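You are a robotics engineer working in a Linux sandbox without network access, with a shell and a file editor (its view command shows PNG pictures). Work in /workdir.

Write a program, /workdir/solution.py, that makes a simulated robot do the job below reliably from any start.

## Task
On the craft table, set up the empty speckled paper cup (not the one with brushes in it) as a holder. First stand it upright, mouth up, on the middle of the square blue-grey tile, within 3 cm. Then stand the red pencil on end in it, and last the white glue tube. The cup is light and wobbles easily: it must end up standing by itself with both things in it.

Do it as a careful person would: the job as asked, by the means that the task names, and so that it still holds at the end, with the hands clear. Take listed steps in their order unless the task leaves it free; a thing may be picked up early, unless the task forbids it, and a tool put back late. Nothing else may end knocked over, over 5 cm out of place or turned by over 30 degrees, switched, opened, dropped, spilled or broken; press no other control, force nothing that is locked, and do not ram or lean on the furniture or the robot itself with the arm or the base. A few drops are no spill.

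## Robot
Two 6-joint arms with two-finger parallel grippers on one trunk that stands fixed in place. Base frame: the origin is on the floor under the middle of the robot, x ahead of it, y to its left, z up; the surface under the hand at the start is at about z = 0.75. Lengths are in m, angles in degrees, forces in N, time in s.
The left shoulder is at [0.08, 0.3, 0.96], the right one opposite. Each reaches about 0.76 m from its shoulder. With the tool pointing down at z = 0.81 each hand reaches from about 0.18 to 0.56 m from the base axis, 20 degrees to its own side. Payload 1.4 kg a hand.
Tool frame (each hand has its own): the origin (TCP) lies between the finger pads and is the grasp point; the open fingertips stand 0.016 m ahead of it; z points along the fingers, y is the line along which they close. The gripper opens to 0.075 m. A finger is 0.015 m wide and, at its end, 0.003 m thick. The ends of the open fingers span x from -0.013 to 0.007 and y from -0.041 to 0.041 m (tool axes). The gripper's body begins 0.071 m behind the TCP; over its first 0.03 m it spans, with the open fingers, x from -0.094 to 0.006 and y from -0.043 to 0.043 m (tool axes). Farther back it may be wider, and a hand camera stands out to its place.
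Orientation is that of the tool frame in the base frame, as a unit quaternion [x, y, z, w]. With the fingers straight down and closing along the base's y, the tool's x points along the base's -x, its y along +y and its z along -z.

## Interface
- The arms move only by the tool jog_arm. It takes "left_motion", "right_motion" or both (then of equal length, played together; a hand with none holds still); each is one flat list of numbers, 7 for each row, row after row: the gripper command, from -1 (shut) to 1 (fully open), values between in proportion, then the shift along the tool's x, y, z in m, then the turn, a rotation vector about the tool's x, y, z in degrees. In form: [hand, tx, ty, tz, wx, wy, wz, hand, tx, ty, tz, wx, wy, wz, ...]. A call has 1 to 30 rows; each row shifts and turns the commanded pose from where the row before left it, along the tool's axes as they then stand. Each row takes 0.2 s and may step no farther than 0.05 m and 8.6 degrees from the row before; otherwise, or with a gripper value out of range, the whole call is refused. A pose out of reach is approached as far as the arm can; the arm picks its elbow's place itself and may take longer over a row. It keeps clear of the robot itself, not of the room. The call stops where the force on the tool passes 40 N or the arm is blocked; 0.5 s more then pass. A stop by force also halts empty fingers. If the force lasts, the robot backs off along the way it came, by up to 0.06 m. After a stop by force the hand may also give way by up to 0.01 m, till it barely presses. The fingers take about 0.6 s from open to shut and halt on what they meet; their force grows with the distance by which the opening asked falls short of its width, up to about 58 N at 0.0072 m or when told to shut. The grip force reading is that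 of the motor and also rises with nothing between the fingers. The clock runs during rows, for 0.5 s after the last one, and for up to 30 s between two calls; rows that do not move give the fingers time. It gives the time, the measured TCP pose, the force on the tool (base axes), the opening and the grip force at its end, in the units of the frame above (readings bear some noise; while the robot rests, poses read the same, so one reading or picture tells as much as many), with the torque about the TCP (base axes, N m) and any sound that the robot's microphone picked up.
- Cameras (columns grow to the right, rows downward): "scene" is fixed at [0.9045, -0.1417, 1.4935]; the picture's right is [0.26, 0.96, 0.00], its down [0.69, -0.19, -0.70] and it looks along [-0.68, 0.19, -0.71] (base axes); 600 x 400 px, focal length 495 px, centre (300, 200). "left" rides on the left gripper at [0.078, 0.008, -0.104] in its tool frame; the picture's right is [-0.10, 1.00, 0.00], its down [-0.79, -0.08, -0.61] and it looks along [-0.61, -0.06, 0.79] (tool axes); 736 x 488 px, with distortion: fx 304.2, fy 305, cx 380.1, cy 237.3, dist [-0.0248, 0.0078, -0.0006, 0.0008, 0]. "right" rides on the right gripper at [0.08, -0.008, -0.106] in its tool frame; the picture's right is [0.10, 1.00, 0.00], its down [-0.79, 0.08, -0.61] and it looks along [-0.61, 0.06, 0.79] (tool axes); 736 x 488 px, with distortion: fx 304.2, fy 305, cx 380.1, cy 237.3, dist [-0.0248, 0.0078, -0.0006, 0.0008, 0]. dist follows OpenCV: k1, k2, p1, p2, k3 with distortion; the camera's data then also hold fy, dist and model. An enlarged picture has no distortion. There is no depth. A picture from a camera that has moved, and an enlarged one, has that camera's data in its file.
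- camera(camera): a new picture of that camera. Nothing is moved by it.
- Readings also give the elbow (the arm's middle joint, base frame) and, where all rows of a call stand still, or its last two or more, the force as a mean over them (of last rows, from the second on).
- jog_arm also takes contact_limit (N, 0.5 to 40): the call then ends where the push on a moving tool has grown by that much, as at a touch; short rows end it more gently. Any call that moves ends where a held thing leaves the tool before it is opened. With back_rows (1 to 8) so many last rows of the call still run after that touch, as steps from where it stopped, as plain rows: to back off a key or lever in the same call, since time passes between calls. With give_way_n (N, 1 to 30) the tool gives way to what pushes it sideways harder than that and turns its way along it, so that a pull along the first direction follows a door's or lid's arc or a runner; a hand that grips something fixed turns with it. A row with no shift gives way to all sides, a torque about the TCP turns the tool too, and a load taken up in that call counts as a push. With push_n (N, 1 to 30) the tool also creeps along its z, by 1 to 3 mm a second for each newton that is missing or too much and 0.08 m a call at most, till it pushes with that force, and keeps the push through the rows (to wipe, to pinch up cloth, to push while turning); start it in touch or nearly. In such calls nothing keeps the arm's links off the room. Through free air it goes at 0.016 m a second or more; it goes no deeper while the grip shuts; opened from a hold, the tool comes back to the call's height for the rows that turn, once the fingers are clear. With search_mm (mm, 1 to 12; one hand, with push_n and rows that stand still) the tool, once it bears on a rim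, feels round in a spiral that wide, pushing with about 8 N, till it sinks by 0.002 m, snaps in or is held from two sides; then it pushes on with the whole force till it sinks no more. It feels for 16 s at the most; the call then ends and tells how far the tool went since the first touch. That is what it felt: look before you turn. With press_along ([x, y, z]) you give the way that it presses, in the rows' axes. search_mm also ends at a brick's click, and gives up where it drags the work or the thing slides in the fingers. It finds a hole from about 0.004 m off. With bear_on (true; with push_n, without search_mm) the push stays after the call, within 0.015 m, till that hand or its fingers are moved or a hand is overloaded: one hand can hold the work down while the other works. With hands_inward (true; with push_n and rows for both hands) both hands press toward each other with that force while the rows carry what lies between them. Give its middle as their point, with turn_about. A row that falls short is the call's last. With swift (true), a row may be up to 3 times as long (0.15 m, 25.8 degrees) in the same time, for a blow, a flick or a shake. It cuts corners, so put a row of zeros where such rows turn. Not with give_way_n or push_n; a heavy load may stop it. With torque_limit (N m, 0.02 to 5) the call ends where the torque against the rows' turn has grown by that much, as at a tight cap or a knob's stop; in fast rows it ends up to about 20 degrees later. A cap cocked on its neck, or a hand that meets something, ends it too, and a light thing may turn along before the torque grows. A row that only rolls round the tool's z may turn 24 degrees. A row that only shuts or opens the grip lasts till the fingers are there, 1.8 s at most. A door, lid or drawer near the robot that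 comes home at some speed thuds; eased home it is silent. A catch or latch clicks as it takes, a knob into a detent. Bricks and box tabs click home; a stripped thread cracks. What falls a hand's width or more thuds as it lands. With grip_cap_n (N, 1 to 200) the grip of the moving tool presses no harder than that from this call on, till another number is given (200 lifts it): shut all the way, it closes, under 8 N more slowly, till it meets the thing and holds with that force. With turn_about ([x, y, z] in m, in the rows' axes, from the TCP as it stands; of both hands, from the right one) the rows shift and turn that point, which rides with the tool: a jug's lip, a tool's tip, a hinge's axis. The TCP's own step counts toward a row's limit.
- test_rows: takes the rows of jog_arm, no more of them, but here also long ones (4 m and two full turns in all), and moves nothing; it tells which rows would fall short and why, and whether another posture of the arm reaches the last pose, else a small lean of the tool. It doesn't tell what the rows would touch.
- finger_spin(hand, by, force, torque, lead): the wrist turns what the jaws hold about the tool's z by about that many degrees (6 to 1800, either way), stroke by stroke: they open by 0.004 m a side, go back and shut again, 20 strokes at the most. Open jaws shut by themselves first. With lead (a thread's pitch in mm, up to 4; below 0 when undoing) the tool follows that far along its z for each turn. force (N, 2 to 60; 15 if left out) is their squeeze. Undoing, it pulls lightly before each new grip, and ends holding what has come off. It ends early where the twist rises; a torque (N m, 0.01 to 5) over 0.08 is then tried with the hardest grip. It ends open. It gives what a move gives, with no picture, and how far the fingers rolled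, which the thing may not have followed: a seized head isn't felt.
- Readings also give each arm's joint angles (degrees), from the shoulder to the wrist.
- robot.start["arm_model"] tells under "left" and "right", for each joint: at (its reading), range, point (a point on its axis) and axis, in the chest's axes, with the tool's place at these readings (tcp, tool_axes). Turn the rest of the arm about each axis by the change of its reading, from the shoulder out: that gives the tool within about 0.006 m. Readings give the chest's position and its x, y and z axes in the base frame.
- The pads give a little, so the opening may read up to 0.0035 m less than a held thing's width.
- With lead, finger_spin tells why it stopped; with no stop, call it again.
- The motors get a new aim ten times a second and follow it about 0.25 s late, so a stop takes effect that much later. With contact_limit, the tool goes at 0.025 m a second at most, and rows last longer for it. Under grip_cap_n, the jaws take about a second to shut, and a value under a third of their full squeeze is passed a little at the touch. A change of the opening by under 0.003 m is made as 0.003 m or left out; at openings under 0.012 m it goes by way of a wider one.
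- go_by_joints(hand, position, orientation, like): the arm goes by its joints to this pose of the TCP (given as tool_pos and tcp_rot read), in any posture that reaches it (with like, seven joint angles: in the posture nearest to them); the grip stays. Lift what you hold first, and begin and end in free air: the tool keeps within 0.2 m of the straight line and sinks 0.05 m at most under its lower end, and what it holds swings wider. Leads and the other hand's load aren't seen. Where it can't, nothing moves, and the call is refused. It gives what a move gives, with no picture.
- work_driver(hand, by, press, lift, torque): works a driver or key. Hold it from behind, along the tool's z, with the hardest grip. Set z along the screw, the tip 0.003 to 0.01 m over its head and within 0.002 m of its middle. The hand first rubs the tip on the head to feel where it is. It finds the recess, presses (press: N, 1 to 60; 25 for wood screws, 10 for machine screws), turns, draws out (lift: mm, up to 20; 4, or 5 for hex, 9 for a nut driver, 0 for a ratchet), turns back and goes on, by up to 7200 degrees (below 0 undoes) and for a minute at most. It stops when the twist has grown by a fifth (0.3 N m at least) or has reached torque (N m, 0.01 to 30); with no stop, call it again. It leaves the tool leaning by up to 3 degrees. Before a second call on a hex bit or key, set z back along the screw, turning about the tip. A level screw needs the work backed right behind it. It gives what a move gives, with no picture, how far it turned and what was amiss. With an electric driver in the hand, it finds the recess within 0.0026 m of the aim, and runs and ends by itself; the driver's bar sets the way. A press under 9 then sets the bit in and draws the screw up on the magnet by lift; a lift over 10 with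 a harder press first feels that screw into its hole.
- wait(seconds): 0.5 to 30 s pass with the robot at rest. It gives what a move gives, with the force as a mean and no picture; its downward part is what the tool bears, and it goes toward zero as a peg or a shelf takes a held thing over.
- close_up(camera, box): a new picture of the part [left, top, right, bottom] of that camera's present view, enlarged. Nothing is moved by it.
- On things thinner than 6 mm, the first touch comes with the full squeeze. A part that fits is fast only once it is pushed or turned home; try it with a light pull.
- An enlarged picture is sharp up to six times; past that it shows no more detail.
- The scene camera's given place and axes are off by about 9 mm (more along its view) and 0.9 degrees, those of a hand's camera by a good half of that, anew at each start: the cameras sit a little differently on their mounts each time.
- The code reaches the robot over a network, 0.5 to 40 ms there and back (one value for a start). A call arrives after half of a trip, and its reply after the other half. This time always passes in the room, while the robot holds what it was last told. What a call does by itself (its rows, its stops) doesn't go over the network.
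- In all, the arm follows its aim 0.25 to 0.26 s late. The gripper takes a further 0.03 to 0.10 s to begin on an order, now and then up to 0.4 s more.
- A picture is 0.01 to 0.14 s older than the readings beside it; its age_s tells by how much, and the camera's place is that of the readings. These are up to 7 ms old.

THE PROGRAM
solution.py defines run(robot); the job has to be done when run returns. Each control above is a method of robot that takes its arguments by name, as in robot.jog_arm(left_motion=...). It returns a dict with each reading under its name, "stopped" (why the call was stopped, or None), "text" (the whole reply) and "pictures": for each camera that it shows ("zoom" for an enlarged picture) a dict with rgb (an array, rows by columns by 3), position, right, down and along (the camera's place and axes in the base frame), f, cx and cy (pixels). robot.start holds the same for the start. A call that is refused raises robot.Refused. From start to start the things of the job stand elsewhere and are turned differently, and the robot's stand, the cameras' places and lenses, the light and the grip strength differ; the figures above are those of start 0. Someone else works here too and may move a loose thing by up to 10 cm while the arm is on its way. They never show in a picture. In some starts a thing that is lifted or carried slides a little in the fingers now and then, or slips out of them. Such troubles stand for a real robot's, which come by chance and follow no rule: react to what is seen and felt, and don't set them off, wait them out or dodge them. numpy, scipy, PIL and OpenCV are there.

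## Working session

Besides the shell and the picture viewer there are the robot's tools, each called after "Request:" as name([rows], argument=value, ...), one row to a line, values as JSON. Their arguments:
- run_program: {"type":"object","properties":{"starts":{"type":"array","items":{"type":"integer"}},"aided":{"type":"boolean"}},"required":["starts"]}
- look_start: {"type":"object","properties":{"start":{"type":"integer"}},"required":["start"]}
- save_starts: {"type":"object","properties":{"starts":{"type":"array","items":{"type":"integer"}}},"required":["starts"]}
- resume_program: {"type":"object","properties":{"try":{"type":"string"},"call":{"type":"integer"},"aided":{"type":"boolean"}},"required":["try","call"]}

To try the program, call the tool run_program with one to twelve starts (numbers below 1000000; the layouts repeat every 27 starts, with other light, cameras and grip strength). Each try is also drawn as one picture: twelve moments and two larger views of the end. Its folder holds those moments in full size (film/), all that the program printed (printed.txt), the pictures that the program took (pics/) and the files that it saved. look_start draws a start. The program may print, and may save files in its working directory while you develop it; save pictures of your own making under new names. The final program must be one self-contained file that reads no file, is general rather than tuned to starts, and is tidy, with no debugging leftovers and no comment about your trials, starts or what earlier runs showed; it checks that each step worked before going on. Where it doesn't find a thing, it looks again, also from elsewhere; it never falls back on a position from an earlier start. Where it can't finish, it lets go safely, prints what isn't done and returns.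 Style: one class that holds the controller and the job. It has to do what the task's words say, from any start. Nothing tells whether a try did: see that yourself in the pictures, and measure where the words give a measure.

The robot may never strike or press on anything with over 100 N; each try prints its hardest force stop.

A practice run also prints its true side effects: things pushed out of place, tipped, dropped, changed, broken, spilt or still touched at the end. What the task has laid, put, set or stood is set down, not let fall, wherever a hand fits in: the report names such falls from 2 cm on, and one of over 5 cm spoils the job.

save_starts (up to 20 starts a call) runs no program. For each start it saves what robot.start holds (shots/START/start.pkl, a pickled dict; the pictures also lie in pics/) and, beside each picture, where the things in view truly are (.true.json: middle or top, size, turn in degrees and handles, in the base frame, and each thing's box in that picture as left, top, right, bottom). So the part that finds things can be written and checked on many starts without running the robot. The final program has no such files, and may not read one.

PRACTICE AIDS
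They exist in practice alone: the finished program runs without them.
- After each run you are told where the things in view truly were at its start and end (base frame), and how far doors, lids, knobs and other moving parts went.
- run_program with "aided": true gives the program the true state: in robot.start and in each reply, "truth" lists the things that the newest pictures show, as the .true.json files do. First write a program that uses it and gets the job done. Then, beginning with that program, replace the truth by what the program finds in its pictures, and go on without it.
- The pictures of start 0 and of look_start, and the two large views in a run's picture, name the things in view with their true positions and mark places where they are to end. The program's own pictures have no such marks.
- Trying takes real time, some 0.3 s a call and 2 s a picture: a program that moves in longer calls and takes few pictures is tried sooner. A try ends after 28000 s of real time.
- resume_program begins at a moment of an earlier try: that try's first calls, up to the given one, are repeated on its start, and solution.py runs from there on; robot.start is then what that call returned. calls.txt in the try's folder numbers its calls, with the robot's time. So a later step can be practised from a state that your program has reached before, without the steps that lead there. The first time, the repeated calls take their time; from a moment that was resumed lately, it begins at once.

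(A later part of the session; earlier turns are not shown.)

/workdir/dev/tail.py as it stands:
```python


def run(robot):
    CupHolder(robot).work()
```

Request:
run_program(starts=[1,7,19,25], aided=true)

```text
start 1: the program ran to its end; ended at 1148 s after 441 calls; force stops 1, the hardest at 40 N; side effects: cup tipped; picture: runs/012_start1/film.png
truly, at the start (base frame, m): paper cup middle [0.602, 0.018, 0.806], turned -90.0 degrees; work tile top [0.42, 0.0, 0.756], turned -90.0 degrees; pencil middle [0.391, 0.195, 0.754], turned -174.0 degrees; glue tube middle [0.441, -0.147, 0.756], turned -86.0 degrees; mobile phone middle [0.377, -0.349, 0.755], turned -83.0 degrees; clay cat charm middle [0.46, -0.29, 0.757], turned -90.0 degrees; unpainted heart middle [0.434, 0.3, 0.754], turned -80.0 degrees; unpainted bear middle [0.371, 0.26, 0.754], turned -75.0 degrees; unpainted bear middle [0.351, 0.33, 0.754], turned -110.0 degrees; yellow swivel ring middle [0.455, -0.267, 0.752], turned to -0.0 degrees (shut -100.0, open 100.0); phone side button middle [0.412, -0.384, 0.755], slid to -0.0 (shut 0.0, open 0.001); unpainted heart middle [0.449, 0.366, 0.754], turned -125.0 degrees; bear key charm middle [0.446, -0.217, 0.754], turned -90.0 degrees; acrylic clay roller middle [0.41, 0.443, 0.762], turned -87.0 degrees; clay star bead middle [0.462, -0.166, 0.754], turned -91.0 degrees; case snap tab middle [0.57, -0.202, 0.817], turned to -0.0 degrees (shut 0.0, open 25.0)
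truly, at the end (base frame, m): work tile top [0.413, 0.004, 0.756], turned -90.0 degrees; glue tube middle [0.349, -0.204, 0.756], turned -22.0 degrees; mobile phone middle [0.377, -0.349, 0.755], turned -83.0 degrees; unpainted bear middle [0.351, 0.33, 0.754], turned -110.0 degrees; unpainted bear middle [0.371, 0.26, 0.754], turned -75.0 degrees; unpainted heart middle [0.434, 0.3, 0.754], turned -80.0 degrees; clay cat charm middle [0.46, -0.29, 0.757], turned -90.0 degrees; phone side button middle [0.412, -0.384, 0.755], slid to -0.0 (shut 0.0, open 0.001); yellow swivel ring middle [0.455, -0.267, 0.752], turned to -0.0 degrees (shut -100.0, open 100.0); unpainted heart middle [0.449, 0.366, 0.754], turned -125.0 degrees; bear key charm middle [0.446, -0.217, 0.754], turned -90.0 degrees; acrylic clay roller middle [0.41, 0.443, 0.762], turned -87.0 degrees; glue cap middle [0.367, -0.157, 0.759], turned -22.0 degrees; clay star bead middle [0.462, -0.166, 0.754], turned -91.0 degrees; case snap tab middle [0.57, -0.202, 0.817], turned to -0.0 degrees (shut 0.0, open 25.0); findings case middle [0.566, -0.289, 0.758], turned -15.0 degrees
truly, parts that move: yellow swivel ring turns from -100 (shut) to 100 (open) degrees: -0 at the start, -0 to -0 on the way, -0 at the end; phone side button slides from 0 (shut) to 1 (open) mm: -0 at the start, -0 to -0 on the way, -0 at the end; case snap tab turns from 0 (shut) to 25 (open) degrees: -0 at the start, -0 to -0 on the way, -0 at the end; blue clasp gate turns from 0 (shut) to 28 (open) degrees: -0 at the start, -0 to -0 on the way, -0 at the end; blue swivel ring turns from 0 (shut) to 360 (open) degrees: -0 at the start, -0 to -0 on the way, -0 at the end; case lid turns from 0 (shut) to 136 (open) degrees: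 136.2 at the start, 136.2 to 136.2 on the way, 136.2 at the end; pliers handle turns from 0 (shut) to 34 (open) degrees: -0 at the start, -0 to -0 on the way, -0 at the end; box flap turns from 178 (shut) to 0 (open) degrees: -0 at the start, -0 to -0 on the way, -0 at the end

start 7: the program ran to its end; ended at 388 s after 171 calls; force stops 0; side effects: none; picture: runs/012_start7/film.png
truly, at the start (base frame, m): paper cup middle [0.652, -0.032, 0.806], turned -90.0 degrees; work tile top [0.427, -0.044, 0.756], turned 87.0 degrees; pencil middle [0.433, 0.15, 0.754], turned 2.0 degrees; glue tube middle [0.491, -0.197, 0.756], turned -86.0 degrees; unpainted bear middle [0.401, 0.28, 0.754], turned -110.0 degrees; unpainted bear middle [0.421, 0.21, 0.754], turned -75.0 degrees; mobile phone middle [0.427, -0.399, 0.755], turned -83.0 degrees; unpainted heart middle [0.484, 0.25, 0.754], turned -80.0 degrees; bear key charm middle [0.496, -0.267, 0.754], turned -90.0 degrees; acrylic clay roller middle [0.46, 0.393, 0.762], turned -87.0 degrees; unpainted heart middle [0.499, 0.316, 0.754], turned -125.0 degrees; yellow swivel ring middle [0.505, -0.317, 0.752], turned to -0.0 degrees (shut -100.0, open 100.0); clay cat charm middle [0.51, -0.34, 0.757], turned -90.0 degrees; clay star bead middle [0.512, -0.216, 0.754], turned -91.0 degrees; glue cap middle [0.542, -0.194, 0.759], turned -86.0 degrees; star key clasp middle [0.511, -0.152, 0.752], turned -90.0 degrees
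truly, at the end (base frame, m): paper cup middle [0.433, -0.046, 0.812], turned -105.0 degrees; work tile top [0.427, -0.044, 0.756], turned 87.0 degrees; pencil middle [0.456, -0.061, 0.845], turned -39.0 degrees; glue tube middle [0.442, -0.04, 0.814], turned -67.0 degrees; unpainted bear middle [0.401, 0.28, 0.754], turned -110.0 degrees; unpainted bear middle [0.421, 0.21, 0.754], turned -75.0 degrees; mobile phone middle [0.427, -0.399, 0.755], turned -83.0 degrees; acrylic clay roller middle [0.46, 0.393, 0.762], turned -87.0 degrees; unpainted heart middle [0.484, 0.25, 0.754], turned -80.0 degrees; bear key charm middle [0.496, -0.267, 0.754], turned -90.0 degrees; unpainted heart middle [0.499, 0.316, 0.754], turned -125.0 degrees; yellow swivel ring middle [0.505, -0.317, 0.752], turned to -0.0 degrees (shut -100.0, open 100.0); clay cat charm middle [0.51, -0.34, 0.757], turned -90.0 degrees; clay star bead middle [0.512, -0.216, 0.754], turned -91.0 degrees; star key clasp middle [0.511, -0.152, 0.752], turned -90.0 degrees; case snap tab middle [0.62, -0.252, 0.817], turned to -0.0 degrees (shut 0.0, open 25.0)
truly, parts that move: yellow swivel ring turns from -100 (shut) to 100 (open) degrees: -0 at the start, -0 to -0 on the way, -0 at the end; blue swivel ring turns from 0 (shut) to 360 (open) degrees: -0 at the start, -0 to -0 on the way, -0 at the end; blue clasp gate turns from 0 (shut) to 28 (open) degrees: -0 at the start, -0 to -0 on the way, -0 at the end; pliers handle turns from 0 (shut) to 34 (open) degrees: -0 at the start, -0 to -0 on the way, -0 at the end; chain link turns from -100 (shut) to 100 (open) degrees: -0 at the start, -0 to -0 on the way, -0 at the end; chain link turns from -100 (shut) to 100 (open) degrees: -0.1 at the start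, -0.1 to -0.1 on the way, -0.1 at the end; case snap tab turns from 0 (shut) to 25 (open) degrees: -0 at the start, -0 to -0 on the way, -0 at the end; box flap turns from 178 (shut) to 0 (open) degrees: -0 at the start, -0 to -0 on the way, -0 at the end

start 19: the program ran to its end; ended at 377 s after 177 calls; force stops 0; side effects: none; picture: runs/012_start19/film.png
truly, at the start (base frame, m): paper cup middle [0.652, 0.018, 0.806], turned -90.0 degrees; work tile top [0.47, 0.0, 0.756], turned -90.0 degrees; pencil middle [0.559, 0.249, 0.754], turned -89.0 degrees; glue tube middle [0.491, -0.147, 0.756], turned -86.0 degrees; unpainted bear middle [0.401, 0.33, 0.754], turned -110.0 degrees; unpainted bear middle [0.421, 0.26, 0.754], turned -75.0 degrees; mobile phone middle [0.427, -0.349, 0.755], turned -83.0 degrees; unpainted heart middle [0.484, 0.3, 0.754], turned -80.0 degrees; clay cat charm middle [0.51, -0.29, 0.757], turned -90.0 degrees; yellow swivel ring middle [0.505, -0.267, 0.752], turned to -0.0 degrees (shut -100.0, open 100.0); unpainted heart middle [0.499, 0.366, 0.754], turned -125.0 degrees; bear key charm middle [0.496, -0.217, 0.754], turned -90.0 degrees; acrylic clay roller middle [0.46, 0.443, 0.762], turned -87.0 degrees; star key clasp middle [0.45, -0.499, 0.752], turned -90.0 degrees; glue cap middle [0.542, -0.144, 0.759], turned -86.0 degrees; pink clasp gate middle [0.443, -0.508, 0.752], turned to -0.0 degrees (shut 0.0, open 28.0)
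truly, at the end (base frame, m): paper cup middle [0.471, -0.003, 0.812], turned -103.0 degrees; work tile top [0.47, 0.0, 0.756], turned -90.0 degrees; pencil middle [0.489, -0.021, 0.844], turned -31.0 degrees; glue tube middle [0.475, 0.002, 0.811], turned -74.0 degrees; unpainted bear middle [0.401, 0.33, 0.754], turned -110.0 degrees; unpainted bear middle [0.421, 0.26, 0.754], turned -75.0 degrees; mobile phone middle [0.427, -0.349, 0.755], turned -83.0 degrees; unpainted heart middle [0.484, 0.3, 0.754], turned -80.0 degrees; clay cat charm middle [0.51, -0.29, 0.757], turned -90.0 degrees; yellow swivel ring middle [0.505, -0.267, 0.752], turned to -0.0 degrees (shut -100.0, open 100.0); unpainted heart middle [0.499, 0.366, 0.754], turned -125.0 degrees; bear key charm middle [0.496, -0.217, 0.754], turned -90.0 degrees; acrylic clay roller middle [0.46, 0.443, 0.762], turned -87.0 degrees; clay star bead middle [0.512, -0.166, 0.754], turned -91.0 degrees; star key clasp middle [0.45, -0.499, 0.752], turned -90.0 degrees; case snap tab middle [0.62, -0.202, 0.817], turned to -0.0 degrees (shut 0.0, open 25.0)
truly, parts that move: yellow swivel ring turns from -100 (shut) to 100 (open) degrees: -0 at the start, -0 to -0 on the way, -0 at the end; pink clasp gate turns from 0 (shut) to 28 (open) degrees: -0 at the start, -0 to -0 on the way, -0 at the end; blue clasp gate turns from 0 (shut) to 28 (open) degrees: -0 at the start, -0 to -0 on the way, -0 at the end; blue swivel ring turns from 0 (shut) to 360 (open) degrees: -0 at the start, -0 to -0 on the way, -0 at the end; chain link turns from -100 (shut) to 100 (open) degrees: -0 at the start, -0 to -0 on the way, -0 at the end; chain link turns from -100 (shut) to 100 (open) degrees: -0.1 at the start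, -0.1 to -0.1 on the way, -0.1 at the end; case snap tab turns from 0 (shut) to 25 (open) degrees: -0 at the start, -0 to -0 on the way, -0 at the end; box flap turns from 178 (shut) to 0 (open) degrees: -0 at the start, -0 to -0 on the way, -0 at the end

start 25: the program ran to its end; ended at 821 s after 369 calls; force stops 2, the hardest at 40 N; side effects: none; picture: runs/012_start25/film.png
truly, at the start (base frame, m): paper cup middle [0.552, 0.018, 0.806], turned -90.0 degrees; work tile top [0.351, 0.04, 0.756], turned -113.0 degrees; pencil middle [0.332, 0.189, 0.754], turned 180.0 degrees; glue tube middle [0.391, -0.147, 0.756], turned -86.0 degrees; clay cat charm middle [0.41, -0.29, 0.757], turned -90.0 degrees; unpainted heart middle [0.384, 0.3, 0.754], turned -80.0 degrees; yellow swivel ring middle [0.405, -0.267, 0.752], turned to -0.0 degrees (shut -100.0, open 100.0); unpainted heart middle [0.399, 0.366, 0.754], turned -125.0 degrees; mobile phone middle [0.327, -0.349, 0.755], turned -83.0 degrees; bear key charm middle [0.396, -0.217, 0.754], turned -90.0 degrees; phone side button middle [0.362, -0.384, 0.755], slid to -0.0 (shut 0.0, open 0.001); unpainted bear middle [0.321, 0.26, 0.754], turned -75.0 degrees; unpainted bear middle [0.301, 0.33, 0.754], turned -110.0 degrees; case snap tab middle [0.52, -0.202, 0.817], turned to -0.0 degrees (shut 0.0, open 25.0); findings case middle [0.516, -0.289, 0.758], turned -15.0 degrees; jump ring middle [0.523, -0.309, 0.752], turned -30.0 degrees
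truly, at the end (base frame, m): paper cup middle [0.352, 0.044, 0.812], turned -101.0 degrees; pencil middle [0.375, 0.039, 0.84], turned 123.0 degrees; glue tube middle [0.354, 0.049, 0.811], turned -53.0 degrees; clay cat charm middle [0.41, -0.29, 0.757], turned -90.0 degrees; unpainted heart middle [0.384, 0.3, 0.754], turned -80.0 degrees; yellow swivel ring middle [0.405, -0.267, 0.752], turned to -0.0 degrees (shut -100.0, open 100.0); mobile phone middle [0.327, -0.349, 0.755], turned -83.0 degrees; unpainted bear middle [0.321, 0.26, 0.754], turned -75.0 degrees; unpainted heart middle [0.399, 0.366, 0.754], turned -125.0 degrees; bear key charm middle [0.396, -0.217, 0.754], turned -90.0 degrees; phone side button middle [0.362, -0.384, 0.755], slid to -0.0 (shut 0.0, open 0.001); case snap tab middle [0.52, -0.202, 0.817], turned to -0.0 degrees (shut 0.0, open 25.0); unpainted bear middle [0.301, 0.33, 0.754], turned -110.0 degrees; case lid middle [0.533, -0.226, 0.786], turned to 136.2 degrees (shut 0.0, open 136.0); findings case middle [0.516, -0.289, 0.758], turned -15.0 degrees; clay star bead middle [0.412, -0.166, 0.754], turned -91.0 degrees
truly, parts that move: yellow swivel ring turns from -100 (shut) to 100 (open) degrees: -0 at the start, -0 to -0 on the way, -0 at the end; phone side button slides from 0 (shut) to 1 (open) mm: -0 at the start, -0 to -0 on the way, -0 at the end; case snap tab turns from 0 (shut) to 25 (open) degrees: -0 at the start, -0 to -0 on the way, -0 at the end; blue clasp gate turns from 0 (shut) to 28 (open) degrees: -0 at the start, -0 to -0 on the way, -0 at the end; blue swivel ring turns from 0 (shut) to 360 (open) degrees: -0 at the start, -0 to -0 on the way, -0 at the end; case lid turns from 0 (shut) to 136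 (open) degrees: 136.2 at the start, 136.2 to 136.2 on the way, 136.2 at the end; box flap turns from 178 (shut) to 0 (open) degrees: -0 at the start, -0 to -0 on the way, -0 at the end; pliers handle turns from 0 (shut) to 34 (open) degrees: -0 at the start, -0 to -0 on the way, -0 at the end
```

```bash
cd /workdir; sed 's/  */ /g' runs/012_start1/out.txt | head -34 | cut -c1-150; echo; sed 's/  */ /g' runs/012_start25/out.txt | cut -c1-150; grep -ah "stopped\|block" runs/012_start{1,25}/trace.txt | cut -c1-330
```

```text
cal 0.4 [ 2.4 -0.1 0. ]
15 found pap 0.71 [601 19 806] [-3 1 0]
 plan l 0.1 [ 0. 38. 108.] [ 77. -7. -64.]
 again pap 0.55 [-2. 4. 0.]
 took 0.0055 [-5 2 0]
 bring [ 6.1 777.2 0. ]
 18 grip 0.54 [-3. 3. 4. 0. -1. -1. -1.] [-1 -1 1]
21 found pap 0.68 [424 -1 812] [-1 0 0]
 22 in pen 0.09 glu 0.25 cup [ 2. -1. -0.]
24 found pen 0.90 [384 197 754] [-10 2 0]
 plan l 0.0 [-11. -0. 44.] [98. 0. 21.]
 again pen 0.95 [-4. 0. 0.]
 took 0.0062 [-12 -1 0]
 28 grip 0.89 [-1. 1. 3. -1. -1. 0. 0.] [-1 0 -4]
 again pap 0.56 [ 1. -1. 0.]
 entry [ 2. -1. 0. 0. 64. -1.] 0.0 pen [444 -16 845] y143 t73
31 found pap 0.68 [423 0 812] [-1 1 0]
 32 in pen 0.87 [-3 3 2] glu 0.26 cup [ 2. -1. -0.]
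34 found glu 0.56 [ 442 -149 756] [-1 -2 0]
 plan r 15.5 [-11. 0. 48.] [100. 0. 0.] [ 362. -189. 756.] 73.0
 again glu 0.67 [-0. 0. 0.]
 took 0.0203 [-2 -2 1]
 bring [ 1.1 777.3 0. ]
37 found glu 0.60 [ 360 -190 756] [-3 -2 0]
 plan r 2.4 [-10. 0. 91.] [ 96. 0. -28.]
 again glu 0.72 [0. 1. 0.]
Trouble: the glue tube is not between the fingers.
41 found pap 0.70 [407 13 812] [-1 1 0]
 42 in pen 0.87 [-2 2 4] glu 0.25 cup [-14. 13. -0.]
44 found glu 0.58 [ 360 -190 756] [-2 -3 0]
 plan r 2.4 [-10. 0. 92.] [ 93. 0. -37.]
 again glu 0.72 [-1. 1. 0.]
Trouble: the glue tube is not between the fingers.
Trouble: the paper cup is nowhere to be seen.

cal 0.6 [0.4 1.5 0. ]
13 found pap 0.63 [552 18 806] [ 0 -2 0]
 plan l 0.1 [ 0. 38. 108.] [ 77. -7. -64.]
 again pap 0.50 [-2. -1. 0.]
 took 0.0061 [-2 -7 1]
 bring [ 3.9 777.5 0. ]
 16 grip 0.50 [ 0. 2. -0. 0. -1. 0. -0.] [-3 -2 -1]
19 found pap 0.68 [355 43 812] [0 0 0]
 20 in pen 0.09 glu 0.24 cup [ 4. 1. -0.]
22 found pen 0.90 [326 191 754] [-6 1 0]
 plan l 0.0 [-11. 0. 128.] [ 98. 0. -21.]
Trouble: the pencil is no longer where it was.
26 found pap 0.68 [354 43 812] [0 0 0]
 27 in pen 0.08 glu 0.21 cup [ 4. 1. -0.]
29 found pen 0.90 [374 158 754] [-5 1 0]
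 plan l 0.0 [-11. 0. 128.] [ 98. 0. -21.]
 again pen 0.96 [-2. -0. 0.]
 took 0.0061 [-7 -6 1]
 33 grip 0.88 [ 0. 3. -1. -0. -1. 1. -2.] [-1 -2 -4]
 again pap 0.58 [1. 1. 0.]
 entry [ 2. -2. 0. 0. 62. 0.] 0.0 pen [376 25 845] y134 t76
36 found pap 0.65 [354 42 812] [0 0 0]
 37 in pen 0.90 [-3 3 2] glu 0.35 cup [ 4. 1. -0.]
39 found glu 0.57 [ 391 -149 756] [ 0 -3 0]
 plan r 14.2 [-11. 2. 45.] [ 95. -17. 26.] [ 331. -169. 756.] 84.0
 again glu 0.66 [-2. 1. 0.]
 took 0.0194 [-3 -2 1]
 bring [ 0.7 773.7 0. ]
42 found glu 0.56 [ 332 -171 756] [-1 -5 0]
 plan r 2.2 [-10. 0. 92.] [ 93. 0. -37.]
 again glu 0.67 [-3. 2. 0.]
 took 0.0171 [ 5 -1 0]
 46 grip 0.39 [ 0. 10. -1. -0. 1. -2. -1.] [ 1 -1 4]
Trouble: the paper cup is no longer where it was.
49 found pap 0.66 [333 59 812] [-1 0 0]
 50 in pen 0.87 [-1 2 3] glu 0.36 cup [-17. 18. -0.]
 plan l 0.8 [ 0. 38. 108.] [ 77. -7. -64.]
 again pap 0.44 [-3. -0. 0.]
 took 0.0058 [-2 -2 0]
 bring [ 0. 783. 0.]
 53 grip 0.55 [-1. -0. 0. 0. 0. -0. -1.] [-2 -3 0]
56 found pap 0.69 [353 43 812] [-1 0 0]
 57 in pen 0.85 [-1 2 3] glu 0.33 cup [ 4. 2. -0.]
59 found glu 0.52 [ 330 -172 756] [-2 -3 0]
 plan r 3.0 [-10. 0. 91.] [ 96. 0. -28.]
 again glu 0.66 [-1. 3. 0.]
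 took 0.0157 [-6 0 1]
 63 grip 0.41 [ 0. -5. -1. -0. 4. 2. -0.] [-1 -3 6]
Trouble: the paper cup is no longer where it was.
66 found pap 0.67 [327 73 812] [0 0 0]
 67 in pen 0.87 [0 2 4] glu 0.29 cup [-23. 31. -0.]
 plan l 0.9 [ 0. 38. 108.] [ 77. -7. -64.]
 again pap 0.45 [-3. -1. 0.]
 took 0.0064 [-2 -1 -1]
 bring [ 0. 782.1 0. ]
 70 grip 0.55 [ 0. 0. 0. 1. 0. -1. -1.] [-3 -2 -1]
73 found pap 0.64 [355 43 812] [0 1 0]
 74 in pen 0.85 [-2 2 3] glu 0.30 cup [ 5. 2. -0.]
76 found glu 0.54 [ 326 -175 756] [-1 -2 0]
 plan r 2.8 [-10. 0. 92.] [ 93. 0. -37.]
 again glu 0.67 [-2. 2. 0.]
Trouble: the glue tube is not between the fingers.
80 found pap 0.62 [343 62 812] [0 0 0]
 81 in pen 0.87 [-1 1 3] glu 0.30 cup [-7. 20. -0.]
83 found glu 0.52 [ 325 -176 756] [-3 -3 0]
 plan r 2.7 [-10. 0. 92.] [ 93. 0. -37.]
 again glu 0.66 [-0. 2. 0.]
 took 0.0157 [-3 8 2]
 87 grip 0.52 [ 0. -2. -1. -0. 1. 2. -9.] [ 1 -2 4]
 again pap 0.44 [-4. 3. 0.]
 entry [-16. -13. 14. -16. 53. -6.] 10.0 glu [342 68 811] y-45 t30
90 found pap 0.61 [341 64 812] [ 0 -1 0]
 91 in pen 0.70 [-2 2 4] glu 0.63 [3 0 7] cup [-9. 22. -0.]
 plan l 6.3 [ 0. -38. 108.] [ 77. 7. -64.]
 again pap 0.37 [-1. -0. 0.]
 took 0.0067 [-2 -1 -1]
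 bring [ 0. 783.6 0. ]
 94 grip 0.54 [ 0. -1. 0. 0. -1. 0. 0.] [ 0 -2 -1]
97 found pap 0.67 [352 45 812] [0 0 0]
 98 in pen 0.67 [-3 1 3] glu 0.64 [2 1 7] cup [ 2. 4. -0.]
Done: the cup stands on the tile with the pencil and the glue tube in it.
pap [352 44 812] y-101 t0 pen [375 39 840] y123 t74 glu [354 49 811] y-53 t30
138 38 pre 301.9 r 4 [ 398 -142  789] 0.0339 [-0.6, -1.4, 2.0] pap [417   4 812] y-100 t0 pen [438  -8 844] y149 t71 glu [ 360 -187  756] y-18 t86 stopped in row 4 (right hand): the arm was blocked (forearm on something outside); the commanded pose is now the measured one 
163 45 pre 364.5 r 5 [ 362 -161  769] 0.0339 [2.7, 3.7, -0.8] pap [124 155 163] y-45 t37 pen [119 134 235] y-2 t75 glu [ 357 -205  756] y-10 t86 stopped in row 5 (right hand): the force on the tool passed its limit at 40 N (the readings are from after the stop); the commanded pose is now the measured one 
144 43 pre 333.0 r 5 [ 359 -116  796] 0.0345 [-0.5, -2.2, 1.9] pap [348  46 812] y-95 t1 pen [367  29 843] y131 t74 glu [ 333 -168  756] y-8 t86 stopped in row 5 (right hand): the arm was blocked (forearm on something outside); the commanded pose is now the measured one 
216 60 pre 486.0 r 6 [ 341 -138  769] 0.0342 [-1.6, -1.9, 2.2] pap [327  71 812] y-93 t0 pen [335  55 837] y125 t73 glu [ 336 -172  756] y-10 t86 stopped in row 6 (right hand): the force on the tool passed its limit at 40 N (the readings are from after the stop); the commanded pose is now the measured one 
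284 77 pre 634.9 r 4 [ 348 -127  790] 0.0336 [-0.8, -1.3, 2.4] pap [348  53 812] y-91 t1 pen [353  37 837] y122 t75 glu [ 327 -174  756] y-6 t86 stopped in row 3 (right hand): the arm was blocked (forearm on something outside); the commanded pose is now the measured one 
308 84 pre 694.4 r 4 [ 313 -149  770] 0.0339 [-0.9, -0.6, 0.6] pap [341  62 812] y-94 t0 pen [342  51 841] y118 t78 glu [ 311 -179  756] y5 t86 stopped in row 4 (right hand): the force on the tool passed its limit at 40 N (the readings are from after the stop); the commanded pose is now the measured one 
```

```bash
cd /workdir; ls; ls dev runs; wc -l dev/p[0-9].py dev/x4.py dev/tail.py
```

```text
dev
dev_ctx2
pics
runs
shots
solution.py
start0
dev:
a.py
cal1.pkl
cal1.py
cal2.py
cal3.pkl
cal3.py
cal4.py
cal5.py
cal6.py
cam.py
kin.py
lib.py
m0.png
m1.png
m2.png
mm.py
mont.py
p1.py
p2.py
p3.py
p4.py
sh.py
t1.py
t10.py
t11.py
t1_1.pkl
t1_12.pkl
t1_19.pkl
t1_23.pkl
t2.py
t3.py
t4.py
t5.py
t6.py
t7.py
t8.py
t9.py
tail.py
truth.py
vis.py
x1.py
x2.py
x3.py
x4.py

runs:
003_start1
004_start1
005_start1
005_start12
005_start19
005_start23
006_start1
007_start10
007_start2
007_start3
008_start1
008_start3
009_start1
009_start3
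010_start1
010_start10
010_start4
011_start1
011_start10
012_start1
012_start19
012_start25
012_start7
  545 dev/p1.py
  172 dev/p2.py
  138 dev/p3.py
  300 dev/p4.py
   43 dev/x4.py
    4 dev/tail.py
 1202 total
```

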